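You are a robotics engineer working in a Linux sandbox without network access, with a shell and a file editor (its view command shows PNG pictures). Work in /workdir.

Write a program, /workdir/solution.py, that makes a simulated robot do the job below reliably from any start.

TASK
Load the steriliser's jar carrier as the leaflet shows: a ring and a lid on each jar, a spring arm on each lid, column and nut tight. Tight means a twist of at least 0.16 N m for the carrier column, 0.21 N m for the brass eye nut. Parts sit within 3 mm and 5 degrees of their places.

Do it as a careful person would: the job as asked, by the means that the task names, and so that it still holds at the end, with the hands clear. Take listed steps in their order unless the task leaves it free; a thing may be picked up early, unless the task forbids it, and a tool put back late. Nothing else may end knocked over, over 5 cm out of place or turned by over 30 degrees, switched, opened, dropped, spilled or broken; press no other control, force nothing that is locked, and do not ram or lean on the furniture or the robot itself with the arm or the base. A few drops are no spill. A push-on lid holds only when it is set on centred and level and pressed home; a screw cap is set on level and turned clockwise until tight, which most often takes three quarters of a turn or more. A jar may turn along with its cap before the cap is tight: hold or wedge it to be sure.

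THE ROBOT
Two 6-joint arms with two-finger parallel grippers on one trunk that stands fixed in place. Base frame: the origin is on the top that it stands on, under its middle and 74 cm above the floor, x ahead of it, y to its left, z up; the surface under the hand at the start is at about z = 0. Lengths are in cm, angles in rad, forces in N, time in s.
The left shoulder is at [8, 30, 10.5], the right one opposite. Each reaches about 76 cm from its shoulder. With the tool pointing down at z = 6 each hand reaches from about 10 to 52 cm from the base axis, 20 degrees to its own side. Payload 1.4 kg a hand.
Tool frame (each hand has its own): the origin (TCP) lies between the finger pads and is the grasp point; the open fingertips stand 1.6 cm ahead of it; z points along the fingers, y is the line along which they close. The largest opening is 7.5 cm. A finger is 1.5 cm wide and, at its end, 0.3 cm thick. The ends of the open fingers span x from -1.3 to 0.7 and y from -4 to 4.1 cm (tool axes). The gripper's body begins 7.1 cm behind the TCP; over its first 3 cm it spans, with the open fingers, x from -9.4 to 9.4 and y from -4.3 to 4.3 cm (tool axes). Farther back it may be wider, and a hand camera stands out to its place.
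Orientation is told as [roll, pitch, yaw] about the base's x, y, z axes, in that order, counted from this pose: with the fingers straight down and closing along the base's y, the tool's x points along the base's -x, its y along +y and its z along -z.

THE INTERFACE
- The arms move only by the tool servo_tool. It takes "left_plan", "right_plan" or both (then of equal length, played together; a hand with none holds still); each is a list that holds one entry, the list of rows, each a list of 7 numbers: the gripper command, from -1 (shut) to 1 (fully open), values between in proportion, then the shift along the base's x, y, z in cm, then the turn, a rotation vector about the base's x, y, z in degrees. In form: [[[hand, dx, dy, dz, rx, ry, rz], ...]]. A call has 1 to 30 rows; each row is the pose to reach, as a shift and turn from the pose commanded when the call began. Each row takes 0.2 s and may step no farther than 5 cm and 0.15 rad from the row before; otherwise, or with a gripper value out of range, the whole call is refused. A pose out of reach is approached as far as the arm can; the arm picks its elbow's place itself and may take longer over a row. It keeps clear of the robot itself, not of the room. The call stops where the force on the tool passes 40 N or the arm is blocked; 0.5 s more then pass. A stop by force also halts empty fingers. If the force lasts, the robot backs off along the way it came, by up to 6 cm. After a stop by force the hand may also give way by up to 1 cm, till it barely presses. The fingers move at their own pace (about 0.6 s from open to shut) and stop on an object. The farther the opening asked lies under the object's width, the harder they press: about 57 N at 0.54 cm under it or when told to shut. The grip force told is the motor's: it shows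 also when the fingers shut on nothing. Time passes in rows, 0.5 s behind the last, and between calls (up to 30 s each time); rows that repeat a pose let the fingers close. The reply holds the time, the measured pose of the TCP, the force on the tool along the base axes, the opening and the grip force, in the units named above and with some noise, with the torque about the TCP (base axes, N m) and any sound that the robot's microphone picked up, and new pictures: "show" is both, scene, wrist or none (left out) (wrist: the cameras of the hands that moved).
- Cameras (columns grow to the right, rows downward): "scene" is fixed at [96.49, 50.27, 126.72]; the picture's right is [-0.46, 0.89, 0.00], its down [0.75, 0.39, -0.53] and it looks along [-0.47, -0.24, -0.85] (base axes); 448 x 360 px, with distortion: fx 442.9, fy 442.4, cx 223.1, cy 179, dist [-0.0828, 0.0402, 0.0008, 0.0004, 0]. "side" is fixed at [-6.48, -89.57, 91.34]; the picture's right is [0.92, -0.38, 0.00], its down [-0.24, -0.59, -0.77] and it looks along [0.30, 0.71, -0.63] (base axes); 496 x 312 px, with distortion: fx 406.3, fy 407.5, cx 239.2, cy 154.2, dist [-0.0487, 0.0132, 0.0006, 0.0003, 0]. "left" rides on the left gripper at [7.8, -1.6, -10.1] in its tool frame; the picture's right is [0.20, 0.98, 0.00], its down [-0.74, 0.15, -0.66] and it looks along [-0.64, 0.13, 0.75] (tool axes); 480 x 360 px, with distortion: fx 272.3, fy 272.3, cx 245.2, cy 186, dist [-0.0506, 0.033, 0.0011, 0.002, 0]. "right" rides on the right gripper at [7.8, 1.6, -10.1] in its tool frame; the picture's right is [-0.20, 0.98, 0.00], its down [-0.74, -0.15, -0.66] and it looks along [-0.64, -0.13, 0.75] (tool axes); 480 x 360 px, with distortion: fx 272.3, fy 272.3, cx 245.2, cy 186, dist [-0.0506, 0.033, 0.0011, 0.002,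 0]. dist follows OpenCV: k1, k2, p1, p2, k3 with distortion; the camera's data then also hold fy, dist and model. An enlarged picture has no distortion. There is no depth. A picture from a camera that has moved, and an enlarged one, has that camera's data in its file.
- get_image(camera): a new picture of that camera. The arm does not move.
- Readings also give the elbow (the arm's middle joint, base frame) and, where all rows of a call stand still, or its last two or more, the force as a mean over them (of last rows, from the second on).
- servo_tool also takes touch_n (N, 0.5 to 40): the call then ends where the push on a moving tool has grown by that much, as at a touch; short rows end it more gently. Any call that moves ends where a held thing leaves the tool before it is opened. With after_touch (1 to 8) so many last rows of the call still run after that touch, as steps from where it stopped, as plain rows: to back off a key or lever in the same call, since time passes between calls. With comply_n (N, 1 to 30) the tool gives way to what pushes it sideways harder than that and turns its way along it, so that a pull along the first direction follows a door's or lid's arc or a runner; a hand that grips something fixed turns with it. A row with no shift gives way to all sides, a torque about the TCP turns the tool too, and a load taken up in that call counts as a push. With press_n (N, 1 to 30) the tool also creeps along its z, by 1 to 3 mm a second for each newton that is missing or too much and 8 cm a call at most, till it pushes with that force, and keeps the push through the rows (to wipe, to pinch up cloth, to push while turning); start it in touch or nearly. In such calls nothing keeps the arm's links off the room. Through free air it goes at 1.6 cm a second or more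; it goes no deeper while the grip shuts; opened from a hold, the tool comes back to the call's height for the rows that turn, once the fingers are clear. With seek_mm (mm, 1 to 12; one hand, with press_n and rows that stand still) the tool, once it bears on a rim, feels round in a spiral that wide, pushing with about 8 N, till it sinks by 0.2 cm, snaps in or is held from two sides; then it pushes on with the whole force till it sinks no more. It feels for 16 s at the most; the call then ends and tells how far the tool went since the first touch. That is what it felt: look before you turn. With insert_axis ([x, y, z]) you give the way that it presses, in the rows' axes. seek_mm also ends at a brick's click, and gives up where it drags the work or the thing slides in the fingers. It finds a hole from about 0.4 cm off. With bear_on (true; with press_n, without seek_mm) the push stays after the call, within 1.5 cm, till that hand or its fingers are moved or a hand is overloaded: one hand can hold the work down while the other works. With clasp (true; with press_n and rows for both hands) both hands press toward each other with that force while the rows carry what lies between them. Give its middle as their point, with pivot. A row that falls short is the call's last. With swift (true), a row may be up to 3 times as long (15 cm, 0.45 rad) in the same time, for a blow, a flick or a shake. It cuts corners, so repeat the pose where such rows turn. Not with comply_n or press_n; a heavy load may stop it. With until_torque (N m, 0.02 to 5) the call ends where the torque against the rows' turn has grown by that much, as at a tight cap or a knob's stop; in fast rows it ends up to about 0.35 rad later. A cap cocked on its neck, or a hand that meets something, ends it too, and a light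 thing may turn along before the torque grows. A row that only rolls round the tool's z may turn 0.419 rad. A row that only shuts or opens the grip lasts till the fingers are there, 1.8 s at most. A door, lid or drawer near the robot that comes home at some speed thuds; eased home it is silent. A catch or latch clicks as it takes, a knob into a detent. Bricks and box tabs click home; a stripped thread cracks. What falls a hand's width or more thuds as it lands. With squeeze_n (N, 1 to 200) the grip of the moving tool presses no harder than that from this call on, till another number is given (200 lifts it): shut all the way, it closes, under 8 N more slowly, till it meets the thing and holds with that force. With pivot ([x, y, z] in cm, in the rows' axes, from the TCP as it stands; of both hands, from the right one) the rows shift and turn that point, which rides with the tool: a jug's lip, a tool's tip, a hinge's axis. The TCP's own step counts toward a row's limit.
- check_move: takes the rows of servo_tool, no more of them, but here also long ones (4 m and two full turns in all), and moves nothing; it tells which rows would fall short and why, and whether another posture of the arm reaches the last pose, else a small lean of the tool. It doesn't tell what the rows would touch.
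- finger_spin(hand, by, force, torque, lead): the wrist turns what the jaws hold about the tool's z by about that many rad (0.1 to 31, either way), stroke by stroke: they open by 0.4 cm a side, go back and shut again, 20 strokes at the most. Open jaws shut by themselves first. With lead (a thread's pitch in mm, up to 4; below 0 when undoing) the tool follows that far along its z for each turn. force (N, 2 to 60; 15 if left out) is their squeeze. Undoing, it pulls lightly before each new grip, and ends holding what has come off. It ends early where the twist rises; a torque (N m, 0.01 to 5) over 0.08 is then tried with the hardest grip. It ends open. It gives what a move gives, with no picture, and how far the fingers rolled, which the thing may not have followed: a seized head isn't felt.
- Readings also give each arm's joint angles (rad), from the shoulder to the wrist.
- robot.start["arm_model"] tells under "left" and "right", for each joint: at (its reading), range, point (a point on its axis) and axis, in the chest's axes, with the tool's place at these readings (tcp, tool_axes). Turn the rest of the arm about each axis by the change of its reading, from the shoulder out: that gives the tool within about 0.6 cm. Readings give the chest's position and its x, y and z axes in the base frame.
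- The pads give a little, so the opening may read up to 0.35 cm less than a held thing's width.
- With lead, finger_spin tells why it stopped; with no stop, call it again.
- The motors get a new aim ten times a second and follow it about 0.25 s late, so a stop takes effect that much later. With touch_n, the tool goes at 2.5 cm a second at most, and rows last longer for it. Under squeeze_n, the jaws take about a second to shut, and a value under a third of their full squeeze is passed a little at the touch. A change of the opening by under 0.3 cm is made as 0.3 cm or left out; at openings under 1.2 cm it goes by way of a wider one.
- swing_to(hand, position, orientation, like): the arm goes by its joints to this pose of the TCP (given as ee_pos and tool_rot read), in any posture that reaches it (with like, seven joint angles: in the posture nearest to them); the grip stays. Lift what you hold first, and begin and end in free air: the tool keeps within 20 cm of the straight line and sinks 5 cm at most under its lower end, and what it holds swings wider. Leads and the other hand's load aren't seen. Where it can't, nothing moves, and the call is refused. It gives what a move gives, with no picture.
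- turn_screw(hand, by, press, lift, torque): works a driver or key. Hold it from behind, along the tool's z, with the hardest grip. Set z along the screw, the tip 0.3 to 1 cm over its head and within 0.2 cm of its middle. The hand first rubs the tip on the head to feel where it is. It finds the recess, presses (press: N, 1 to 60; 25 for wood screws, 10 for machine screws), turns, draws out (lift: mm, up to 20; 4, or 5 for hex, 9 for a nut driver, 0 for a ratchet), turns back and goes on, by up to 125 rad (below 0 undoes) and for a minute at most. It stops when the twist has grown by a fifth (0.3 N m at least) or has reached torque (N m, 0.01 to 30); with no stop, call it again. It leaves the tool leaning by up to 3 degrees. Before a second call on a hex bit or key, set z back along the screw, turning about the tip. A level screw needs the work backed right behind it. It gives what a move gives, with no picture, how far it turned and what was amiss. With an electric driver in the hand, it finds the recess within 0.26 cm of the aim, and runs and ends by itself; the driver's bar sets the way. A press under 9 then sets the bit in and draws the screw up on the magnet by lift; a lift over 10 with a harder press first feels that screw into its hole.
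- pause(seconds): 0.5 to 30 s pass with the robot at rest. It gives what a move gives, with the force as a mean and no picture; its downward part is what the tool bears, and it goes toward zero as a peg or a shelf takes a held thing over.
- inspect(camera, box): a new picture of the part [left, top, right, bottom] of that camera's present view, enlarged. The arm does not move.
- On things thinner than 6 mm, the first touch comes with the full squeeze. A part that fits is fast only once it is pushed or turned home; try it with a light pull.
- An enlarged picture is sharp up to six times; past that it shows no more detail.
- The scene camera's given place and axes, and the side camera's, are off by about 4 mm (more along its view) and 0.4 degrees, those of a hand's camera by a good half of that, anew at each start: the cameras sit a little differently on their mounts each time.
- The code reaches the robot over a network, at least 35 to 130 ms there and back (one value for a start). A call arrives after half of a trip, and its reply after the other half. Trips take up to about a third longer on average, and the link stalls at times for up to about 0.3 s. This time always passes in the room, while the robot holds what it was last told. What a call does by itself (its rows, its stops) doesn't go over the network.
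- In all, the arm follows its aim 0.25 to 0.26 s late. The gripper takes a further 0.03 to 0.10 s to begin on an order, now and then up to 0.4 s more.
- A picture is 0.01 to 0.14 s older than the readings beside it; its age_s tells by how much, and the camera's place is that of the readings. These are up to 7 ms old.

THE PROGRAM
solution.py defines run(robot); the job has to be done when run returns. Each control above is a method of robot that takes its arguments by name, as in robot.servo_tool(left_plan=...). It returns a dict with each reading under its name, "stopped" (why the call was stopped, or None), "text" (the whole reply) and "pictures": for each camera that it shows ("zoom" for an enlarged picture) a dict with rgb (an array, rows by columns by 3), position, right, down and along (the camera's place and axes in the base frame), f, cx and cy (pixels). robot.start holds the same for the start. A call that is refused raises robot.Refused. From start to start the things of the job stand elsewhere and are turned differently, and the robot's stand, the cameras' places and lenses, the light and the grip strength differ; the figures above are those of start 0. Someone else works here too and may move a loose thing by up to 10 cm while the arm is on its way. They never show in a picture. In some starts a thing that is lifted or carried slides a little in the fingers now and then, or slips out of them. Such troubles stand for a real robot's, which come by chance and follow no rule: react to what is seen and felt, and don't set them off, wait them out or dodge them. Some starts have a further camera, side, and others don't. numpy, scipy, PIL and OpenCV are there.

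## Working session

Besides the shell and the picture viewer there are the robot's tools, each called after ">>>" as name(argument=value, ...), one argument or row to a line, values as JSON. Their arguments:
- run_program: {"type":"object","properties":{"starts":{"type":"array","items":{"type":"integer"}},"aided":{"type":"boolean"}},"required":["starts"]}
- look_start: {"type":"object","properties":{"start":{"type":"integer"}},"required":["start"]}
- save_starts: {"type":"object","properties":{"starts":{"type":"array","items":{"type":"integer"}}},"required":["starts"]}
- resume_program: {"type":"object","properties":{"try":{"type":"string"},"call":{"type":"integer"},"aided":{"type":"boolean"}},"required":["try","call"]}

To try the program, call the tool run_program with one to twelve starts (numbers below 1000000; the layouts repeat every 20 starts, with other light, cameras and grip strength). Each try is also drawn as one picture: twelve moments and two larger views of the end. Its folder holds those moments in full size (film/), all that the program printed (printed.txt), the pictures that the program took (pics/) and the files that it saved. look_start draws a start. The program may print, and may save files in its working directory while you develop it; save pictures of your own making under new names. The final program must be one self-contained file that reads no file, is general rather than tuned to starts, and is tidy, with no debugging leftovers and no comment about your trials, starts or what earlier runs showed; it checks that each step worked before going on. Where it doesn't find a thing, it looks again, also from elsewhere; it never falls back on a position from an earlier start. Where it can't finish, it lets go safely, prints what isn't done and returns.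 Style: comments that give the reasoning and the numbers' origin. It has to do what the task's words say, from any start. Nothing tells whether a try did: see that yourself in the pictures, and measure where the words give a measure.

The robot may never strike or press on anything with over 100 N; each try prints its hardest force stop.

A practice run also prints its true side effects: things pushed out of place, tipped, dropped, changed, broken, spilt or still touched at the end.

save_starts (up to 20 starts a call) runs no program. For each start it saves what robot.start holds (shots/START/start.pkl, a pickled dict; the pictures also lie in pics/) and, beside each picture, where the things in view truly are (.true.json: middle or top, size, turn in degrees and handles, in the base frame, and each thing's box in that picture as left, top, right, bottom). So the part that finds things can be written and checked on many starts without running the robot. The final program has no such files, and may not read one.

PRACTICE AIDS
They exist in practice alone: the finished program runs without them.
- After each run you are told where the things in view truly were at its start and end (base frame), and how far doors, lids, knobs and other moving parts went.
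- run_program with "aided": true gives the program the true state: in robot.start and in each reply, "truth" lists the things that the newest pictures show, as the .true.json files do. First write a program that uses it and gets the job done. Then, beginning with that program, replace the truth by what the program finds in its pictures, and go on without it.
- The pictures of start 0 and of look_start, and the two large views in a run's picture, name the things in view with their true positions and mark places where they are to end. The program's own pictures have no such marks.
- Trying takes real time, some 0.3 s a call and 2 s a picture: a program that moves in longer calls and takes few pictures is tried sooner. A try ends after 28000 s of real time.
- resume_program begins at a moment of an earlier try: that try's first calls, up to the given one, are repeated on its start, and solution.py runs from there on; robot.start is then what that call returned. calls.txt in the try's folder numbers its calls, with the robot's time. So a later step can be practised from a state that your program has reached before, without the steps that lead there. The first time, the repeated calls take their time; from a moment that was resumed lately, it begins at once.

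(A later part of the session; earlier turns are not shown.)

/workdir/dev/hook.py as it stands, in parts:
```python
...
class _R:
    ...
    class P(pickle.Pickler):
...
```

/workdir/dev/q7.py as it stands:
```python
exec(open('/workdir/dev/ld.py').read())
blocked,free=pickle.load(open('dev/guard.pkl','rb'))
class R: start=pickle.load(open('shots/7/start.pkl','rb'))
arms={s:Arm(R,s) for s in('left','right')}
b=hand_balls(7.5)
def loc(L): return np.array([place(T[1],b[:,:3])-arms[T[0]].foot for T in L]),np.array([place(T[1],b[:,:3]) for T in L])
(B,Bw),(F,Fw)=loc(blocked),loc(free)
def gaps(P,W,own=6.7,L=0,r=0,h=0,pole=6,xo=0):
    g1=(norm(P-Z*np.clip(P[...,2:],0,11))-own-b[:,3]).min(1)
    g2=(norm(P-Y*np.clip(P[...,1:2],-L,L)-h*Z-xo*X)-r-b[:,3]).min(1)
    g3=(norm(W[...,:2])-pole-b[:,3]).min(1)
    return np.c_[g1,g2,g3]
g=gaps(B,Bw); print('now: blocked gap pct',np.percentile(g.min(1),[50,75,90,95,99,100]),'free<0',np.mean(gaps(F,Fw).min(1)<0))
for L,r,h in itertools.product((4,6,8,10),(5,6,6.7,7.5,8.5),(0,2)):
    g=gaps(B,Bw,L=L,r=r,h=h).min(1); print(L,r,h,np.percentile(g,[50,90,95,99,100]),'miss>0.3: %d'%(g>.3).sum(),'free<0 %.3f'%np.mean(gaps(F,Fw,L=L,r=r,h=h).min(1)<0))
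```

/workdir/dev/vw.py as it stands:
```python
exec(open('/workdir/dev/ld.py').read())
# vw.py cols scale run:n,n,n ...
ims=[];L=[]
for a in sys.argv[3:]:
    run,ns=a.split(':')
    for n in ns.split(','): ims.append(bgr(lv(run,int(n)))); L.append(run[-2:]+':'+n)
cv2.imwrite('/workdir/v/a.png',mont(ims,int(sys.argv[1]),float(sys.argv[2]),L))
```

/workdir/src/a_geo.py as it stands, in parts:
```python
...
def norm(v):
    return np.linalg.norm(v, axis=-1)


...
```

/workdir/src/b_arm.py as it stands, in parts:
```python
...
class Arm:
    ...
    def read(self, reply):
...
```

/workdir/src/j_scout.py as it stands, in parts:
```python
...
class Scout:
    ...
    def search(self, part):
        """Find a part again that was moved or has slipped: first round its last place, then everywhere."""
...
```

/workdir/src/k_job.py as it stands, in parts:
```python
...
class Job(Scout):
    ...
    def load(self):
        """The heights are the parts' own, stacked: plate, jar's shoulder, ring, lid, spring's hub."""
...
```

```bash
cd /workdir; for s in 41 45 49 51 60 62 63; do echo "== $s"; grep -v "      edge" runs/037_start$s/log.txt | sed 's/left hand out of reach, approached as far as the arm can//; s/left joints allow a turn about the tool.s z of: [^]]*]//; s/  */ /g; s/\[ /[/g; s/ \]/]/g' | grep -E "!!|SEARCH|SURVEY|NUDGE|stopped|thud|set down|FAILED|check .* False|lowered False|tighten|took False" | grep -v "robot's body" | cut -c1-200; done
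```

```text
== 41
#49 v22 SURVEY
#138 v59 [servo_tool stopped: stopped in row 6 (left hand): the held thing left the tool; the commanded pose is now the measured one]
#138 v59 !! line Lost the column is not where it was
#138 v59 SEARCH column [20.31 42. 4.25]
#162 v68 set down column
#325 v88 [servo_tool stopped: stopped in row 5 (left hand): the torque grew by the amount asked; the commanded pose is now the measured one]
#328 v89 [servo_tool stopped: stopped in row 5 (left hand): the torque grew by the amount asked; the commanded pose is now the measured one]
#329 v90 tighten True [0. 0.01 0.25 0.11 0.1] [-0.4 0.1 1.6] [(-72.0, 1.0), (-93.0, 1.4), (111.0, 6.1), (40.0, 2.2)]
#727 v196 took False w 4.5 None
#740 v199 set down eye nut
#944 v226 tighten False [0.23 0.24 0.26 0.25 0.16 0.24 0.3 0.24] [-1.4 0.7 12.9] [(-72.0, 1.0), (-26.0, 9.1), (111.0, 6.1), (69.0, 12.0)]
#970 v233 [servo_tool stopped: stopped in row 5 (left hand): the torque grew by the amount asked; the commanded pose is now the measured one]
#973 v234 [servo_tool stopped: stopped in row 12 (left hand): the torque grew by the amount asked; the commanded pose is now the measured one]
#974 v235 tighten True [0.28 0.23 0.18 0.16 0.28 0.33 0.12 0.13] [-0.2 0.7 1.3] [(-72.0, 1.0), (-25.0, 9.1), (111.0, 6.1), (50.0, 12.0)]
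== 45
#49 v22 SURVEY
#139 v60 set down column
#291 v78 [servo_tool stopped: stopped in row 8 (left hand): the torque grew by the amount asked; the commanded pose is now the measured one]
#294 v79 [servo_tool stopped: stopped in row 5 (left hand): the torque grew by the amount asked; the commanded pose is now the measured one]
#295 v80 tighten True [0.28 0.3 0.11 0.09] [-1.4 0.5 1.4] [(-89.0, 1.0), (75.0, 1.5), (-90.0, 6.1), (24.0, 2.2)]
#301 v81 !! take Lost the jar is not where it was
#301 v81 SEARCH jar [14.17 62.39 3.56]
#407 v110 !! line Failed the left arm cannot reach along its way
#407 v110 set down jar
#710 v191 check spring False off [-0.04 0.06 -0.14] [-0.03 0.21 -6.7]
#751 v202 set down eye nut
#976 v230 tighten False [0.09 0.12 0.16 0.16 0.22 0.27 0.26 0.24] [-0.1 -1.4 13.4] [(-89.0, 1.0), (46.0, 9.1), (-90.0, 6.1), (-33.0, 12.0)]
#1010 v239 tighten False [0.09 0.14 0.22 0.24 0.31 0.35 0.37 0.37] [0.2 -0.3 14.7] [(-89.0, 1.0), (46.0, 9.1), (-90.0, 6.1), (-60.0, 12.0)]
#1034 v245 [servo_tool stopped: stopped in row 9 (left hand): the torque grew by the amount asked; the commanded pose is now the measured one]
#1037 v246 [servo_tool stopped: stopped in row 8 (left hand): the torque grew by the amount asked; the commanded pose is now the measured one]
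#1038 v247 tighten True [0.08 0.28 0.3 0.37 0.31 0.13 0.04] [-0.1 -0.1 0.5] [(-90.0, 1.0), (46.0, 9.1), (-90.0, 6.1), (-77.0, 12.0)]
== 49
#48 v22 SURVEY
#137 v60 set down column
#159 v65 set down column
#328 v85 [servo_tool stopped: stopped in row 5 (left hand): the torque grew by the amount asked; the commanded pose is now the measured one]
#331 v86 [servo_tool stopped: stopped in row 4 (left hand): the torque grew by the amount asked; the commanded pose is now the measured one]
#332 v87 tighten True [-0.17 0.22 0.27 0.13 0.09] [-0.5 1.1 1.8] [(167.0, 1.0), (-45.0, 2.5), (-154.0, 6.1), (98.0, 1.4)]
#465 v117 !! take Lost the ring is not where it was
#465 v117 SEARCH ring [28.71 -6.7 1.82]
#694 v182 set down lid
#766 v200 check spring False off [0.06 0.08 -0.16] [0.29 0.19 6.24]
#794 v208 check spring False off [0.02 0.08 -0.14] [0.07 0.07 5.96]
#834 v219 set down eye nut
#1040 v246 tighten False [0.24 0.26 0.2 0.19 0.28 0.3 0.31 0.29] [-1.9 0. 12.1] [(167.0, 1.0), (-57.0, 9.1), (-154.0, 6.1), (150.0, 12.0)]
#1061 v251 [servo_tool stopped: stopped in row 12 (left hand): the torque grew by the amount asked; the commanded pose is now the measured one]
#1067 v253 [servo_tool stopped: stopped in row 10 (left hand): the torque grew by the amount asked; the commanded pose is now the measured one]
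#1068 v254 tighten True [0.16 0.29 0.3 0.37 0.1 0.33 0.1] [0.4 -0.5 0.2] [(167.0, 1.0), (-57.0, 9.1), (-154.0, 6.1), (126.0, 12.0)]
== 51
#48 v22 SURVEY
#137 v60 set down column
#307 v80 [servo_tool stopped: stopped in row 4 (left hand): the torque grew by the amount asked; the commanded pose is now the measured one]
#310 v81 [servo_tool stopped: stopped in row 3 (left hand): the torque grew by the amount asked; the commanded pose is now the measured one]
#311 v82 tighten True [0.3 0.09 0.1] [-1.1 -0.1 0.6] [(-178.0, 1.0), (-96.0, 2.1), (2.0, 6.1), (-4.0, 1.4)]
#399 v104 took False w 7.51 None
#611 v162 [servo_tool stopped: stopped in row 8 (left hand): the held thing left the tool; the commanded pose is now the measured one]
#611 v162 !! line_up Lost the lid is not where it was
#611 v162 SEARCH lid [38.37 -9.45 8.94]
#671 v179 set down lid
#754 v200 set down eye nut
#980 v228 tighten False [0.24 0.23 0.17 0.22 0.27 0.25 0.27 0.22] [-1.5 1.9 12.9] [(-178.0, 1.0), (49.0, 9.1), (2.0, 6.1), (-35.0, 12.0)]
#1007 v235 [servo_tool stopped: stopped in row 12 (left hand): the torque grew by the amount asked; the commanded pose is now the measured one]
#1011 v237 tighten True [0.22 0.08 0.26 0.43 0.32 0.28 0.02 0.44] [-0.8 -0.1 15.9] [(-178.0, 1.0), (49.0, 9.1), (2.0, 6.1), (-59.0, 12.0)]
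== 60
#48 v22 SURVEY
#140 v60 set down column
#306 v80 [servo_tool stopped: stopped in row 11 (left hand): the torque grew by the amount asked; the commanded pose is now the measured one]
#309 v81 [servo_tool stopped: stopped in row 5 (left hand): the torque grew by the amount asked; the commanded pose is now the measured one]
#310 v82 tighten True [-0.11 0.12 0.24 0.12 0.08] [-0.5 0.7 1.2] [(77.0, 1.0), (-45.0, 2.5), (-92.0, 6.1), (161.0, 2.2)]
#401 v104 took False w 7.5 None
#442 v114 [servo_tool stopped: stopped in row 10 (left hand): the held thing left the tool; the commanded pose is now the measured one]
#442 v114 !! line_up Lost the ring is not where it was
#442 v114 SEARCH ring [24.2 -2.01 7.73]
#569 v150 [servo_tool stopped: stopped in row 1 (left hand): the held thing left the tool; the commanded pose is now the measured one]
#569 v150 !! edge_to Lost the ring is not where it was
#569 v150 SEARCH ring [25. 18.38 7.65]
#582 v156 NUDGE [-0.15 -0.11 0.29] [-0.2 -0.03 0.98]
#664 v177 set down lid
#719 v190 set down lid
#794 v209 took False w 4.53 None
#807 v212 set down eye nut
#1009 v239 tighten False [0.01 0.11 0.14 0.22 0.21 0.24 0.18 0.22] [0.1 -0.4 14.1] [(77.0, 1.0), (-148.0, 9.1), (-92.0, 6.1), (-73.0, 12.0)]
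#1039 v248 tighten False [0.16 0.1 0.13 0.28 0.39 0.26 0.32 0.37] [0.4 0.1 13.2] [(77.0, 1.0), (-148.0, 9.1), (-92.0, 6.1), (-97.0, 12.0)]
#1069 v257 tighten False [0.07 0.17 0.32 0.35 0.37 0.36 0.26 0.24] [-0.1 -1.5 15.5] [(77.0, 1.0), (-149.0, 9.1), (-92.0, 6.1), (-110.0, 12.0)]
#1100 v265 [servo_tool stopped: stopped in row 5 (left hand): the torque grew by the amount asked; the commanded pose is now the measured one]
#1101 v266 tighten False [0.38 0.27 0.21 0.07 0.32 0.31 0.32 0.06] [1. -0.2 0.9] [(77.0, 1.0), (-149.0, 9.1), (-92.0, 6.1), (-119.0, 12.0)]
#1117 v269 [servo_tool stopped: stopped in row 6 (left hand): the torque grew by the amount asked; the commanded pose is now the measured one]
#1124 v272 tighten True [0.07 0.36 0.07 0.35 0.39] [-1. -1.3 16.2] [(77.0, 1.0), (-149.0, 9.1), (-92.0, 6.1), (-124.0, 12.0)]
== 62
#49 v22 SURVEY
#145 v59 !! take Lost the column is not where it was
#145 v59 SEARCH column [23.96 38.09 2.16]
#175 v67 !! take Lost the column is not where it was
#175 v67 SEARCH column [23.97 38.09 2.24]
#205 v75 !! take Lost the column is not where it was
#205 v75 SEARCH column [23.97 38.09 2.21]
#229 v84 set down column
#249 v89 set down column
#409 v106 [servo_tool stopped: stopped in row 4 (left hand): the torque grew by the amount asked; the commanded pose is now the measured one]
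#412 v107 [servo_tool stopped: stopped in row 5 (left hand): the torque grew by the amount asked; the commanded pose is now the measured one]
#413 v108 tighten True [0.02 0.01] [0.4 0.2 0.8] [(-170.0, 1.0), (88.0, 1.5), (147.0, 6.1), (-106.0, 1.4)]
#731 v195 set down lid
#803 v214 took False w 4.42 None
#808 v215 took False w 4.42 None
#822 v218 set down eye nut
#1044 v248 tighten False [0.11 0.18 0.21 0.12 0.18 0.26 0.22 0.26] [-1.7 -0.3 13.4] [(-170.0, 1.0), (-35.0, 9.1), (147.0, 6.1), (-30.0, 12.0)]
#1058 v251 [servo_tool stopped: stopped in row 5 (left hand): the torque grew by the amount asked; the commanded pose is now the measured one]
#1074 v257 tighten False [0.26 0.29 0.07 0.33 0.23 0.13 0.14 0.3] [-0.3 0.1 15.4] [(-170.0, 1.0), (-35.0, 9.1), (147.0, 6.1), (-51.0, 12.0)]
#1088 v260 [servo_tool stopped: stopped in row 8 (left hand): the torque grew by the amount asked; the commanded pose is now the measured one]
#1091 v261 [servo_tool stopped: stopped in row 10 (left hand): the torque grew by the amount asked; the commanded pose is now the measured one]
#1092 v262 tighten True [0.06 0.23 0.07 0.08] [0.3 0.4 0.9] [(-170.0, 1.0), (-35.0, 9.1), (147.0, 6.1), (-57.0, 12.0)]
== 63
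#49 v22 SURVEY
#140 v59 !! take Lost the column is not where it was
#140 v59 SEARCH column [12.05 41.88 1.16]
#167 v67 [servo_tool stopped: stopped in row 1 (left hand): the held thing left the tool; the commanded pose is now the measured one]
#170 v67 !! take Lost the column is not where it was
#170 v67 SEARCH column [8.55 43.6 1.41]
#196 v76 set down column
#357 v94 [servo_tool stopped: stopped in row 9 (left hand): the torque grew by the amount asked; the commanded pose is now the measured one]
#360 v95 [servo_tool stopped: stopped in row 4 (left hand): the torque grew by the amount asked; the commanded pose is now the measured one]
#361 v96 tighten True [0.27 0.07 0.09] [0.7 1.5 2.8] [(-90.0, 1.0), (159.0, 1.5), (169.0, 6.1), (-172.0, 2.2)]
#407 v108 [servo_tool stopped: stopped in row 12 (left hand): the held thing left the tool; the commanded pose is now the measured one]
#407 v108 !! line_up Lost the jar is not where it was
#407 v108 SEARCH jar [24.88 42.59 9.12]
#657 v172 [servo_tool stopped: stopped in row 7 (left hand): the held thing left the tool; the commanded pose is now the measured one]
#657 v172 !! line_up Lost the lid is not where it was
#657 v172 SEARCH lid [33.43 8.85 12.71]
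#731 v194 check lid False off [0.04 0.28 -0.16] [-2.51 4.83 0.]
#811 v218 check lid False off [-0.32 0.52 0.1] [-3.2 -0.64 0.]
#880 v237 set down eye nut
#1128 v269 tighten False [0.16 0.12 0.23 0.21 0.23 0.21 0.25 0.31] [0.7 -1. 13.] [(-90.0, 1.0), (-45.0, 9.1), (169.0, 6.1), (56.0, 12.0)]
#1158 v278 tighten False [0.11 0.09 0.28 0.31 0.34 0.34 0.4 0.36] [0.2 -0.1 13.3] [(-90.0, 1.0), (-46.0, 9.1), (169.0, 6.1), (28.0, 12.0)]
#1176 v282 [servo_tool stopped: stopped in row 12 (left hand): the torque grew by the amount asked; the commanded pose is now the measured one]
#1179 v283 [servo_tool stopped: stopped in row 9 (left hand): the torque grew by the amount asked; the commanded pose is now the measured one]
#1180 v284 tighten True [0.07 0.2 0.42 0.1 0.1] [-0.7 0.2 1.2] [(-90.0, 1.0), (-46.0, 9.1), (169.0, 6.1), (20.0, 12.0)]
```

```bash
cd /workdir; f(){ cat runs/037_start$1/log.txt | sed -n "/^$2 /,/^$3 /p" | sed 's/left hand out of reach, approached as far as the arm can//; s/left joints allow a turn about the tool.s z of: [^]]*]//; s/  */ /g; s/\[ /[/g; s/ \]/]/g' | cut -c1-150 | head -${4:-40}; }; grep -n "FILL 1 " runs/037_start{63,41,62}/log.txt; echo; cat runs/037_start63/log.txt | sed -n "/FILL 1 /,/^#196 /p" | sed 's/left hand out of reach, approached as far as the arm can//; s/left joints allow a turn about the tool.s z of: [^]]*]//; s/  */ /g; s/\[ /[/g; s/ \]/]/g' | cut -c1-150 | head -70; echo ======; cat runs/037_start41/log.txt | sed -n "/FILL 1 /,/^#162 /p" | sed 's/  */ /g; s/\[ /[/g; s/ \]/]/g' | cut -c1-150 | head -40
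```

```text
runs/037_start63/log.txt:19:#128 v57 FILL 1 column t=245.1
runs/037_start41/log.txt:19:#127 v57 FILL 1 column t=242.4
runs/037_start62/log.txt:19:#128 v57 FILL 1 column t=231.8

#128 v57 FILL 1 column t=245.1
#128 v57 take left column [13.17 41.37 1.38] lean 60 tool z [-0.44 0.21 -0.87]
#132 v58 see column True 0.23 moved [-1.01 0.44 -0.22] 4.7deg tilt 92.4 err [3.53 -1.69 -0.14] true tilt 92
#134 v59 see column True 0.26 moved [-0.1 0.08 0.] 0.5deg tilt 92.0 err [3.42 -1.61 -0.14] true tilt 92
#136 v59 edge [-0.5 0.4 0.4] z 2.05 [0.7 0. -0.6]
#137 v59 shut w 0.69 gf 44.9 miss [-0.05 0.06 0.04] F [0.7 0. -0.6] [0.6 -0.4 0.] dt 2.5
#140 v59 !! take Lost the column is not where it was
#140 v59 SEARCH column [12.05 41.88 1.16]
#154 v65 confirm column True 0.72 [8.44 43.6 1.4] moved 0.0 tilt 92.1 err [-0.19 0.1 0.1] true tilt 92
#154 v65 take left column [8.44 43.6 1.4] lean 60 tool z [-0.47 0.24 -0.85]
#159 v66 see column True 0.79 moved [0.11 0.02 -0.03] 0.7deg tilt 92.8 err [-0.08 0.12 0.07] true tilt 92
#161 v67 see column True 0.80 moved [-0.01 -0.02 0.03] 0.5deg tilt 92.3 err [-0.08 0.1 0.11] true tilt 92
#162 v67 [call 162 text: : row 1 (row 1: the arm would meet the robot's body; short by 0.4 cm and 0.0 rad)]
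#163 v67 [call 163 text: : row 1 (row 1: the arm would meet the robot's body; short by 0.5 cm and 0.017 rad)]
#163 v67 edge [8.4 -3.3 15.8] z 3.83 [-0.1 -2.4 2.3]
#164 v67 [call 164 text: : row 6 (row 6: the arm would meet the robot's body; short by 0.6 cm and 0.0 rad)]
#164 v67 edge [7.7 -2.3 17.9] z 3.44 [0.6 -2.1 2.1]
#165 v67 [call 165 text: : row 6 (row 6: the arm would meet the robot's body; short by 0.4 cm and 0.0 rad)]
#165 v67 edge [6.3 -1.5 17.7] z 3.43 [0.6 -1. 1.9]
#166 v67 [call 166 text: : row 6 (row 6: the arm would meet the robot's body; short by 0.6 cm and 0.017 rad)]
#166 v67 edge [5.2 -1.8 17.9] z 3.45 [-0.2 -1.9 1.8]
#167 v67 [servo_tool stopped: stopped in row 1 (left hand): the held thing left the tool; the commanded pose is now the measured one]
#167 v67 shut w 0.0 gf 21.0 miss [-0.04 0.34 2.64] F [-0.2 -1.9 1.8] [0.8 -0.6 1.8] dt 2.4
#170 v67 !! take Lost the column is not where it was
#170 v67 SEARCH column [8.55 43.6 1.41]
#183 v73 confirm column True 0.80 [7.72 43.46 1.21] moved 0.1 tilt 93.9 err [-0.11 0.26 -0.09] true tilt 92
#183 v73 take left column [7.72 43.46 1.21] lean 55 tool z [-0.62 0.2 -0.76]
#186 v74 see column True 0.66 moved [0.03 -0.03 0.18] 1.4deg tilt 92.5 err [-0.08 0.23 0.09] true tilt 92
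#188 v75 see column True 0.66 moved [-0.02 -0.02 -0.01] 0.1deg tilt 92.5 err [-0.1 0.21 0.08] true tilt 92
#189 v75 [call 189 text: : row 3 (row 3: the arm would meet the robot's body; short by 0.3 cm and 0.0 rad)]
#190 v75 [call 190 text: : row 1 (row 1: the arm would meet the robot's body; short by 0.8 cm and 0.017 rad)]
#190 v75 edge [5.7 -0.7 7.3] z 2.89 [4.8 -0.7 1.2]
#191 v75 [call 191 text: : row 3 (row 3: the arm would meet the robot's body; short by 0.5 cm and 0.017 rad)]
#191 v75 edge [4.6 1. 12.2] z 2.94 [2.2 1.3 0.7]
#192 v75 [call 192 text: : row 3 (row 3: the arm would meet the robot's body; short by 0.3 cm and 0.0 rad)]
#192 v75 edge [4.2 0.8 13.9] z 2.95 [1.6 1.5 -0.4]
#193 v75 [call 193 text: : row 4 (row 4: the arm would meet the robot's body; short by 0.6 cm and 0.0 rad)]
#193 v75 edge [3.5 -0. 14.6] z 3.02 [-1.4 1.2 -2.]
#194 v75 shut w 2.59 gf 30.6 miss [0.31 0.02 1.52] F [-1.4 1.2 -2.] [1. 0.5 -0.4] dt 1.8
#196 v76 see column held True 0.62 moved [-0.13 -0.12 -0.09] 6.7deg tilt 86.7 err [-0.13 0.19 0.09] true tilt 87
======
#127 v57 FILL 1 column t=242.4
#127 v57 take left column [20.33 41.9 1.3] lean 60 tool z [-0.5 0.09 -0.86]
#131 v58 see column True 0.75 moved [-0.03 0.09 0.11] 0.6deg tilt 90.7 err [0.01 0.27 0.02] true tilt 90
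#133 v58 edge [0.5 0.1 -0.5] z 3.94 [0.7 0. -1.1]
#134 v59 see column True 0.74 moved [0.02 0.01 0.05] 0.8deg tilt 90.0 err [0.03 0.29 0.06] true tilt 90
#136 v59 edge [-0.2 -0.3 0.2] z 2.35 [-0.1 0. -1.2]
#137 v59 shut w 2.47 gf 30.1 miss [-0.02 -0.03 0.03] F [-0.1 0. -1.2] [0.1 -0.8 -0.2] dt 2.0
#138 v59 [servo_tool stopped: stopped in row 6 (left hand): the held thing left the tool; the commanded pose is now the measured one]
#138 v59 !! line Lost the column is not where it was
#138 v59 SEARCH column [20.31 42. 4.25]
#151 v65 confirm column True 0.78 [21.02 41.38 1.26] moved 0.0 tilt 91.8 err [0.13 0.26 -0.04] true tilt 92
#151 v65 take left column [21.02 41.38 1.26] lean 60 tool z [-0.52 0.11 -0.85]
#154 v66 see column True 0.80 moved [-0.11 0.01 0.02] 0.9deg tilt 92.7 err [0.02 0.27 -0.02] true tilt 92
#156 v66 edge [-0.8 0.1 -1.4] z 3.67 [0.9 0.5 -0.5]
#157 v67 see column True 0.80 moved [0.08 -0.02 0.04] 0.4deg tilt 92.3 err [0.11 0.25 0.02] true tilt 92
#159 v67 edge [0.9 0.5 0.7] z 2.24 [-0.1 -0.7 0.6]
#160 v67 shut w 2.81 gf 33.3 miss [0.1 0.01 0.08] F [-0.1 -0.7 0.6] [0.7 -0.8 0.2] dt 1.8
#162 v68 see column held True 0.80 moved [-0.02 0.02 -0.01] 0.8deg tilt 91.6 err [-0.03 0.28 0.09] true tilt 92
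```

```bash
cd /workdir; cat runs/037_start45/log.txt | sed -n "/FILL 4 /,/FILL 6 /p" | sed 's/  */ /g; s/\[ /[/g; s/ \]/]/g' | cut -c1-150 | grep -B14 -A14 "cannot reach"; echo =====;  cat runs/037_start46/log.txt | sed -n "/put column/,\$p" | sed 's/  */ /g; s/\[ /[/g; s/ \]/]/g' | cut -c1-170 | head -60
```

```text
#389 v106 edge [0. 1.1 0.4] z 1.61 [0.8 -1.9 -1.3]
#390 v106 lowered True [0.04 0.18 -0.11] [2.1 -2.2 -1.8]
#394 v107 plate True [-0.05 0.03 -0.05] 0.1deg 0.67
#395 v108 see jar True 0.40 moved [0. 0.05 -0.18] 0.3deg tilt 0.3 err [0.07 0.02 -0.11] true tilt 0
#395 v108 check jar True off [0.04 0.03 -0.13] [0.33 0.06 0.]
#395 v108 FILL 5 jar t=759.9
#395 v108 take left jar [42.17 70.46 3.59] lean 20 tool z [0.22 0.37 -0.9]
#399 v109 see jar True 0.40 moved [-0.29 -0.18 0.34] 2.7deg tilt 7.8 err [0.15 0.45 -0.37] true tilt 0
#401 v110 see jar True 0.45 moved [-0.26 -0.22 0.67] 5.4deg tilt 2.6 err [-0.11 0.22 0.3] true tilt 0
#403 v110 edge [1.9 1.4 1.] z 6.23 [-3.1 -2.2 -1.2]
#404 v110 edge [-0.6 -1.5 3.9] z 6.52 [-0.6 -0.4 1.3]
#405 v110 edge [1.8 1.2 0.7] z 6.01 [-4.4 -4. -1.6]
#406 v110 edge [1.1 0.5 2.8] z 6.37 [-6.3 -6.4 -2.2]
#407 v110 shut w 5.36 gf 20.8 miss [0.1 0.06 0.27] F [-6.3 -6.4 -2.2] [-4.5 -4.5 -0.3] dt 2.3
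#407 v110 !! line Failed the left arm cannot reach along its way
#407 v110 set down jar
#409 v111 see jar held True 0.47 moved [0.08 -0.06 -0.01] 0.4deg tilt 0.7 err [-0.1 0.29 0.26] true tilt 3
#411 v111 edge [0.9 0.2 0.8] z 5.66 [-0.1 -1.6 -2.]
#416 v112 see jar True 0.47 moved [0.16 -0.01 0.1] 0.9deg tilt 0.9 err [-0.12 0.36 0.1] true tilt 0
#416 v112 take left jar [11.16 66.99 3.6] lean 0 tool z [-0. 0.02 -1.]
#419 v113 see jar True 0.49 moved [-0.12 -0.25 0.07] 0.5deg tilt 0.7 err [-0.24 0.11 0.17] true tilt 0
#421 v114 see jar True 0.44 moved [0.03 0.09 0.04] 0.0deg tilt 0.8 err [-0.21 0.2 0.21] true tilt 0
#423 v114 edge [-0.4 0.2 0.2] z 5.13 [-0.1 -1.7 -0.8]
#424 v114 shut w 5.36 gf 20.8 miss [0.01 0.01 0.02] F [-0.1 -1.7 -0.8] [-1.6 1.2 0.6] dt 2.2
#426 v115 see jar held True 0.42 moved [-0.05 0.06 -0.07] 0.2deg tilt 0.4 err [-0.21 0.16 0.18] true tilt 1
#426 v115 took True w 5.36 [-0.04 -0.06 0.1]
#426 v115 put jar
#429 v116 plate True [-0.02 0.07 -0.02] 0.0deg 0.57
#430 v117 see jar held True 0.41 moved [0.02 0.1 -0.03] 0.6deg tilt 0.7 err [-0.11 0.13 -0.24] true tilt 0
=====
#160 v65 put column
#165 v66 plate True [0.12 -0. -0.01] 0.1deg 0.66
#166 v67 see column held True 0.64 moved [-0.06 0.04 0.01] 0.4deg tilt 0.5 err [0.05 -0.03 -0.09] true tilt 0
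#167 v67 edge [0. -0.1 1.3] z 2.83 [-0.2 -0.3 -1.1]
#168 v67 edge [0.6 0.2 1.] z 2.49 [0.5 0.1 -1.8]
#169 v67 edge [0.6 0.2 2.7] z 2.46 [-0.6 -0.8 -0.4]
#170 v67 edge [0.2 0.2 0.6] z 2.11 [-0.9 -0.3 -0.9]
#171 v67 edge [-0.4 0.2 -4.] z 1.09 [0.7 -1.5 -1.9]
#172 v67 lowered True [-0.02 0.02 0.28] [1.6 -2. 2.2]
#176 v68 plate True [-0.04 -0.01 0.02] -0.2deg 0.67
#177 v69 see column True 0.60 moved [-0.04 -0.02 0.3] 0.3deg tilt 0.3 err [-0.02 -0.02 -0.1] true tilt 0
#177 v69 check column True off [-0. -0.01 -0.02] [-0.17 0.25 0.]
#181 v70 plate True [0.04 0.04 -0.03] 0.1deg 0.74
#183 v70 edge [-7.9 1.3 22.5] z 8.78 [-5.3 5.9 28.3]
#184 v70 [servo_tool stopped: stopped in row 5 (left hand): the force on the tool passed its limit at 43 N (the readings are from after the stop); the commanded pose is n
#184 v70 edge [-8.4 1.8 27.5] z 9.28 [0.1 0.7 5.8]
#185 v70 edge [-8.2 1.3 26.2] z 9.15 [-3.2 6.1 18.3]
#186 v70 edge [-7.9 1.1 22.2] z 8.75 [-5.3 8.5 29.9]
#187 v70 shut w 2.77 gf 15.4 miss [-0.21 -0.33 2.23] F [-5.3 8.5 29.9] [-5.3 8. 27.3] dt 6.0
#188 v70 [servo_tool stopped: stopped in row 3 (left hand): the force on the tool passed its limit at 44 N (the readings are from after the stop); the commanded pose is n
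#191 v70 [servo_tool stopped: stopped in row 8 (left hand): the held thing left the tool; the commanded pose is now the measured one]
#196 v70 stroke 18 False [0. 0.05 -0.05 -0.03 0.01 0.02 0.01 0.05 0.03] [(-92.0, 1.0), (104.0, 1.4), (106.0, 6.4), (-99.0, 1.4)]
#201 v71 plate True [0.07 -0.07 -0.11] -0.2deg 0.72
#203 v71 [servo_tool stopped: stopped in row 5 (left hand): the force on the tool passed its limit at 42 N (the readings are from after the stop); the commanded pose is n
#203 v71 edge [-14.1 2.3 29.1] z 9.33 [0.2 0.8 5.6]
#204 v71 edge [-13.4 2.5 28.] z 9.21 [-3.7 4.6 19.8]
#205 v71 edge [-13.1 2.3 24.1] z 8.83 [-7.7 7.9 30.5]
#206 v71 [servo_tool stopped: stopped in row 4 (left hand): the force on the tool passed its limit at 43 N (the readings are from after the stop); the commanded pose is n
#206 v71 edge [-14.1 2.4 29.2] z 9.34 [0.4 1.6 5.7]
#207 v71 shut w 1.62 gf 15.2 miss [-0.93 -0.12 2.92] F [0.4 1.6 5.7] [0.6 -0.7 2.6] dt 3.1
#210 v71 SEARCH carrier base [33.21 12.13 0.87]
#213 v72 SEARCH column [33.06 12.29 6.15]
#226 v78 confirm column True 0.19 [35.62 20.39 2.16] moved 4.1 tilt 76.5 err [2.5 8.11 -4.34] true tilt 0
#226 v78 take left column [35.62 20.39 2.16] lean 50 tool z [0.29 -0.38 -0.88]
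#229 v79 see column True 0.26 moved [-0.32 0.43 0.47] 5.6deg tilt 71.1 err [2.18 8.54 -3.87] true tilt 0
#231 v79 edge [-0.7 1. -1.3] z 5.21 [1.8 -0.7 -0.6]
#232 v80 see column True 0.24 moved [-0.01 -0.02 0.01] 0.9deg tilt 71.4 err [2.17 8.53 -3.87] true tilt 0
#234 v80 edge [0. -1.3 -0.2] z 3.50 [-0.7 1.1 0.4]
#235 v80 edge [0.4 0.1 -0.5] z 3.47 [0.4 0.4 -0.6]
#236 v80 shut w 0.0 gf 16.4 miss [0.04 0.01 -0.04] F [0.4 0.4 -0.6] [0. 0.1 0.] dt 2.6
#239 v80 !! take Lost the column is not where it was
#239 v80 SEARCH column [35.29 20.8 2.63]
#253 v86 confirm column True 0.16 [39.41 10.64 2.13] moved 0.5 tilt 89.9 err [6.29 -1.63 -4.37] true tilt 0
#253 v86 take left column [39.41 10.64 2.13] lean 90 tool z [0. 0. -1.]
#256 v87 see column True 0.27 moved [-1.04 0.35 0.24] 4.6deg tilt 85.4 err [5.25 -1.28 -4.13] true tilt 0
#258 v87 edge [1.3 -1.7 -2.] z 5.45 [1.1 -1. 1.3]
#259 v87 edge [-3.9 2.6 -6.8] z 4.96 [0.5 -1.2 -1.1]
#260 v88 see column True 0.24 moved [-0.01 1.24 0.59] 4.8deg tilt 89.6 err [5.23 -0.05 -3.55] true tilt 0
#262 v88 edge [2.4 -2. 1.5] z 4.40 [4. -3.3 0.6]
#263 v88 edge [2.1 -1.9 1.] z 4.31 [2.1 -0.9 -0.4]
#264 v88 edge [2.2 -1.6 1.2] z 4.36 [0.6 -0.2 0.]
#265 v88 edge [3. -1. 0.7] z 4.30 [1.2 0.3 -0.9]
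#266 v88 shut w 0.0 gf 21.3 miss [0.31 -0.08 0.08] F [1.2 0.3 -0.9] [0.6 -0.3 -0.2] dt 2.6
#269 v88 !! take Lost the column is not where it was
#269 v88 SEARCH column [38.35 12.23 2.95]
#284 v94 confirm column True 0.16 [51.58 -2.55 1.41] moved 0.5 tilt 92.9 err [18.46 -14.83 -5.09] true tilt 0
#284 v94 take right column [51.58 -2.55 1.41] lean 55 tool z [0.19 0.58 -0.79]
#287 v95 see column True 0.27 moved [0.14 -0.3 0.75] 15.2deg tilt 86.9 err [18.6 -15.12 -4.34] true tilt 0
#289 v95 edge [1.3 0.9 5.3] z 4.98 [1. 0.4 1.7]
#290 v95 edge [-2.3 -0.9 -1.8] z 4.27 [-3.2 -1.1 1.8]
```

```bash
cd /workdir; cat > dev/q8.py <<'EOF'
import re,glob,collections,numpy as np,sys
D=collections.defaultdict(list)
for f in sum((glob.glob('/workdir/runs/%s*/log.txt'%r) for r in sys.argv[1:]),[]):
    for l in open(f):
        m=re.search(r'(see|confirm) ([a-z ]+?) +(held)? ?(True|False) ([\d.]+) .*err \[([^\]]*)\]',l)
        if m:
            e=np.linalg.norm([float(x) for x in m.group(6).split()])
            D[m.group(2),m.group(1)+(m.group(3) or ''),e<1.0].append((float(m.group(5)),f.split('/')[-2][-2:],l.split()[1],round(e,1)))
for k in sorted(D):
    v=sorted(D[k]); s=np.array([x[0] for x in v])
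    print(k,len(v),np.percentile(s,[0,2,10,50,90,100]).round(2),' '.join('%.2f:%s%s(%s)'%x for x in (v[:3] if k[2] else v[-4:])))
EOF
python3 dev/q8.py 034 035 037
```

```text
('column', 'confirm', np.False_) 26 [0.08 0.09 0.12 0.16 0.24 0.26] 0.24:46v173(83.8) 0.24:46v195(62.8) 0.25:50v48(51.9) 0.26:46v110(25.6)
('column', 'confirm', np.True_) 61 [0.21 0.43 0.58 0.71 0.81 0.83] 0.21:47v47(0.4) 0.41:63v47(0.1) 0.53:47v65(0.4)
('column', 'see', np.False_) 46 [0.04 0.06 0.07 0.24 0.3  0.39] 0.31:46v255(60.7) 0.32:34v71(1.6) 0.34:46v197(62.7) 0.39:46v104(11.2)
('column', 'see', np.True_) 207 [0.42 0.48 0.53 0.67 0.81 0.81] 0.42:63v78(0.1) 0.45:43v63(0.5) 0.47:37v69(0.2)
('column', 'seeheld', np.True_) 88 [0.44 0.5  0.52 0.62 0.75 0.8 ] 0.44:49v66(0.5) 0.49:63v77(0.2) 0.50:40v67(0.2)
('eye nut', 'confirm', np.False_) 2 [0.19 0.2  0.22 0.34 0.45 0.48] 0.19:36v57(1.8) 0.48:45v54(1.7)
('eye nut', 'confirm', np.True_) 21 [0.3  0.31 0.32 0.45 0.53 0.56] 0.30:34v52(0.2) 0.32:38v203(0.2) 0.32:41v57(0.4)
('eye nut', 'see', np.False_) 2 [0.51 0.51 0.51 0.52 0.52 0.52] 0.51:51v202(1.0) 0.52:45v200(1.0)
('eye nut', 'see', np.True_) 61 [0.23 0.26 0.3  0.4  0.52 0.56] 0.23:62v216(0.4) 0.25:62v217(0.4) 0.28:49v218(0.3)
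('eye nut', 'seeheld', np.True_) 43 [0.26 0.28 0.32 0.42 0.54 0.55] 0.26:39v207(0.2) 0.28:62v218(0.5) 0.28:63v238(0.2)
('jar', 'confirm', np.False_) 1 [0.37 0.37 0.37 0.37 0.37 0.37] 0.37:45v44(1.0)
('jar', 'confirm', np.True_) 91 [0.23 0.26 0.33 0.45 0.5  0.56] 0.23:50v43(0.6) 0.24:60v43(0.5) 0.26:46v46(0.3)
('jar', 'see', np.False_) 4 [0.01 0.01 0.02 0.2  0.34 0.35] 0.01:36v88(8.9) 0.06:45v81(5.9) 0.33:38v114(1.1) 0.35:38v115(1.3)
('jar', 'see', np.True_) 223 [0.38 0.4  0.43 0.49 0.55 0.61] 0.38:51v111(0.3) 0.39:36v115(0.2) 0.39:41v120(0.2)
('jar', 'seeheld', np.False_) 1 [0.33 0.33 0.33 0.33 0.33 0.33] 0.33:38v116(1.1)
('jar', 'seeheld', np.True_) 152 [0.33 0.35 0.39 0.44 0.49 0.53] 0.33:51v85(0.2) 0.35:33v88(0.2) 0.35:43v108(0.2)
('lid', 'confirm', np.False_) 1 [0.23 0.23 0.23 0.23 0.23 0.23] 0.23:45v53(1.0)
('lid', 'confirm', np.True_) 93 [0.12 0.17 0.29 0.37 0.41 0.45] 0.12:51v51(0.6) 0.14:63v49(0.7) 0.17:44v49(0.6)
('lid', 'see', np.False_) 1 [0.03 0.03 0.03 0.03 0.03 0.03] 0.03:44v196(6.7)
('lid', 'see', np.True_) 238 [0.27 0.31 0.34 0.4  0.47 0.55] 0.27:38v186(0.3) 0.30:38v178(0.4) 0.30:41v176(0.6)
('lid', 'seeheld', np.True_) 154 [0.25 0.29 0.31 0.38 0.43 0.47] 0.25:51v162(0.5) 0.25:62v179(0.2) 0.28:51v149(0.2)
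('ring', 'confirm', np.False_) 6 [0.01 0.01 0.02 0.04 0.08 0.1 ] 0.04:40v139(7.4) 0.04:44v150(16.1) 0.06:43v142(6.0) 0.10:40v266(1.8)
('ring', 'confirm', np.True_) 161 [0.27 0.45 0.61 0.86 0.88 0.88] 0.27:35v176(0.1) 0.33:32v259(0.2) 0.39:34v186(0.1)
('ring', 'see', np.True_) 354 [0.59 0.62 0.66 0.8  0.87 0.88] 0.59:34v252(0.2) 0.60:34v156(0.2) 0.60:34v268(0.2)
('ring', 'seeheld', np.True_) 140 [0.45 0.69 0.73 0.8  0.87 0.88] 0.45:60v147(0.3) 0.65:49v150(0.3) 0.67:60v150(0.1)
('spring', 'confirm', np.True_) 22 [0.18 0.19 0.29 0.41 0.57 0.64] 0.18:46v48(1.0) 0.21:45v48(0.3) 0.29:39v47(0.1)
('spring', 'see', np.True_) 49 [0.37 0.4  0.43 0.53 0.59 0.62] 0.37:51v190(0.4) 0.40:51v191(0.4) 0.41:41v188(0.2)
('spring', 'seeheld', np.True_) 30 [0.36 0.42 0.5  0.59 0.63 0.65] 0.36:50v70(0.5) 0.47:63v229(0.1) 0.48:51v192(0.3)
```

```bash
cd /workdir; python3 dev/vw.py 3 0.6 037_start46:66,72,73,74,75,64
```

```text
(no output)
```

View /workdir/v/a.png

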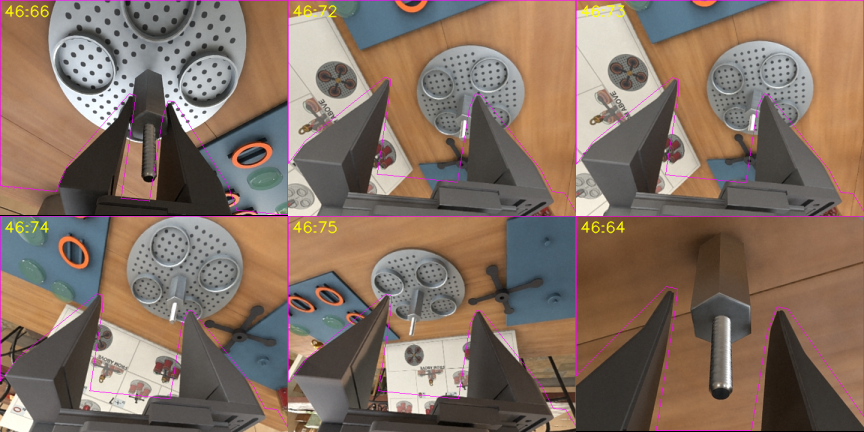

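```bash
cd /workdir; cat > dev/q9.py <<'EOF'
exec(open('/workdir/dev/q7.py').read().split('def gaps')[0])
G={'tips':b[:,2]>-1,'mid':(b[:,2]<=-1)&(b[:,2]>-4),'root':(b[:,2]<=-4)&(np.arange(len(b))>=15),'body':np.arange(len(b))<9,'cam':np.isin(np.arange(len(b)),[9,10,11]),'wrist':np.isin(np.arange(len(b)),[12,13,14])}
O={'col':lambda P:norm(P-Z*np.clip(P[...,2:],0,11)),'plate':lambda P:norm(P-Y*np.clip(P[...,1:2],-8,8)-2*Z),'end':lambda P:np.where(np.abs(P[...,1])>9,norm(P-Y*np.clip(P[...,1:2],-8,8)-2*Z),99),
 'side':lambda P:np.where((np.abs(P[...,1])<9)&(P[...,2]<4),np.abs(P[...,0]),99)}
for o,f in O.items():
    d=f(F)-b[:,3]
    print(o,'  '.join('%s %s'%(g,np.sort(d[:,m].min(1))[[0,10,40]].round(1)) for g,m in G.items()))
EOF
python3 dev/q9.py; python3 - <<'EOF'
import json,glob
for i in range(20):
    f=glob.glob('/workdir/shots/%d/**/*scene.true.json'%i,recursive=True)[0]; T=json.load(open(f)); T=T if isinstance(T,list) else T.get('things',T)
    print(i,[(t['name'][-6:],[round(x) for x in t['centre'][:2]],round(t['yaw'])) for t in T if 'column' in t['name'] or (abs(t['centre'][0]-8)<10 and abs(abs(t['centre'][1])-30)<19)])
EOF
```

```text
col tips [5.8 7.1 8.1]  mid [6.3 6.7 7.6]  root [5.1 5.8 6.6]  body [5.1 6.3 7.4]  cam [1.7 2.7 3.7]  wrist [4.6 5.8 6.7]
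plate tips [3.  3.9 4.5]  mid [4.3 4.6 5. ]  root [2.5 4.2 5.1]  body [3.9 5.8 6.7]  cam [0.6 2.2 3.5]  wrist [5.5 8.3 9.4]
end tips [3.  3.9 4.5]  mid [4.3 4.7 5.1]  root [2.5 4.2 5.1]  body [3.9 5.8 6.9]  cam [1.4 3.3 4.3]  wrist [5.5 8.3 9.4]
side tips [3.8 5.5 7.3]  mid [4.2 7.  8.7]  root [ 3.8  7.1 10.5]  body [ 8.  13.2 18.7]  cam [1.8 4.2 7. ]  wrist [95.2 95.2 95.2]
0 [('ry jar', [17, 43], 117), ('column', [18, 32], 100)]
1 [('column', [20, 42], 169)]
2 [('column', [24, 38], 86)]
3 [('column', [14, 41], 154)]
4 [('column', [15, 57], -139)]
5 [('column', [13, 50], 91)]
6 [('column', [21, 32], 126)]
7 [('column', [22, 44], 120)]
8 [('column', [18, 54], -135)]
9 [('ry jar', [17, 33], 140), ('column', [25, 41], 109)]
10 [('column', [8, 48], 177)]
11 [('ry jar', [18, 32], -98), ('column', [26, 32], 110)]
12 [('column', [23, 32], 74)]
13 [('ry jar', [8, 46], -117), ('column', [19, 40], -135)]
14 [('column', [7, 48], 163)]
15 [('ry jar', [5, 44], 153), ('ry jar', [17, 42], -63), ('column', [19, 34], -126)]
16 [('column', [16, 53], -40)]
17 [('column', [9, 48], 129)]
18 [('column', [15, 42], 150)]
19 [('column', [13, 48], -168)]
```

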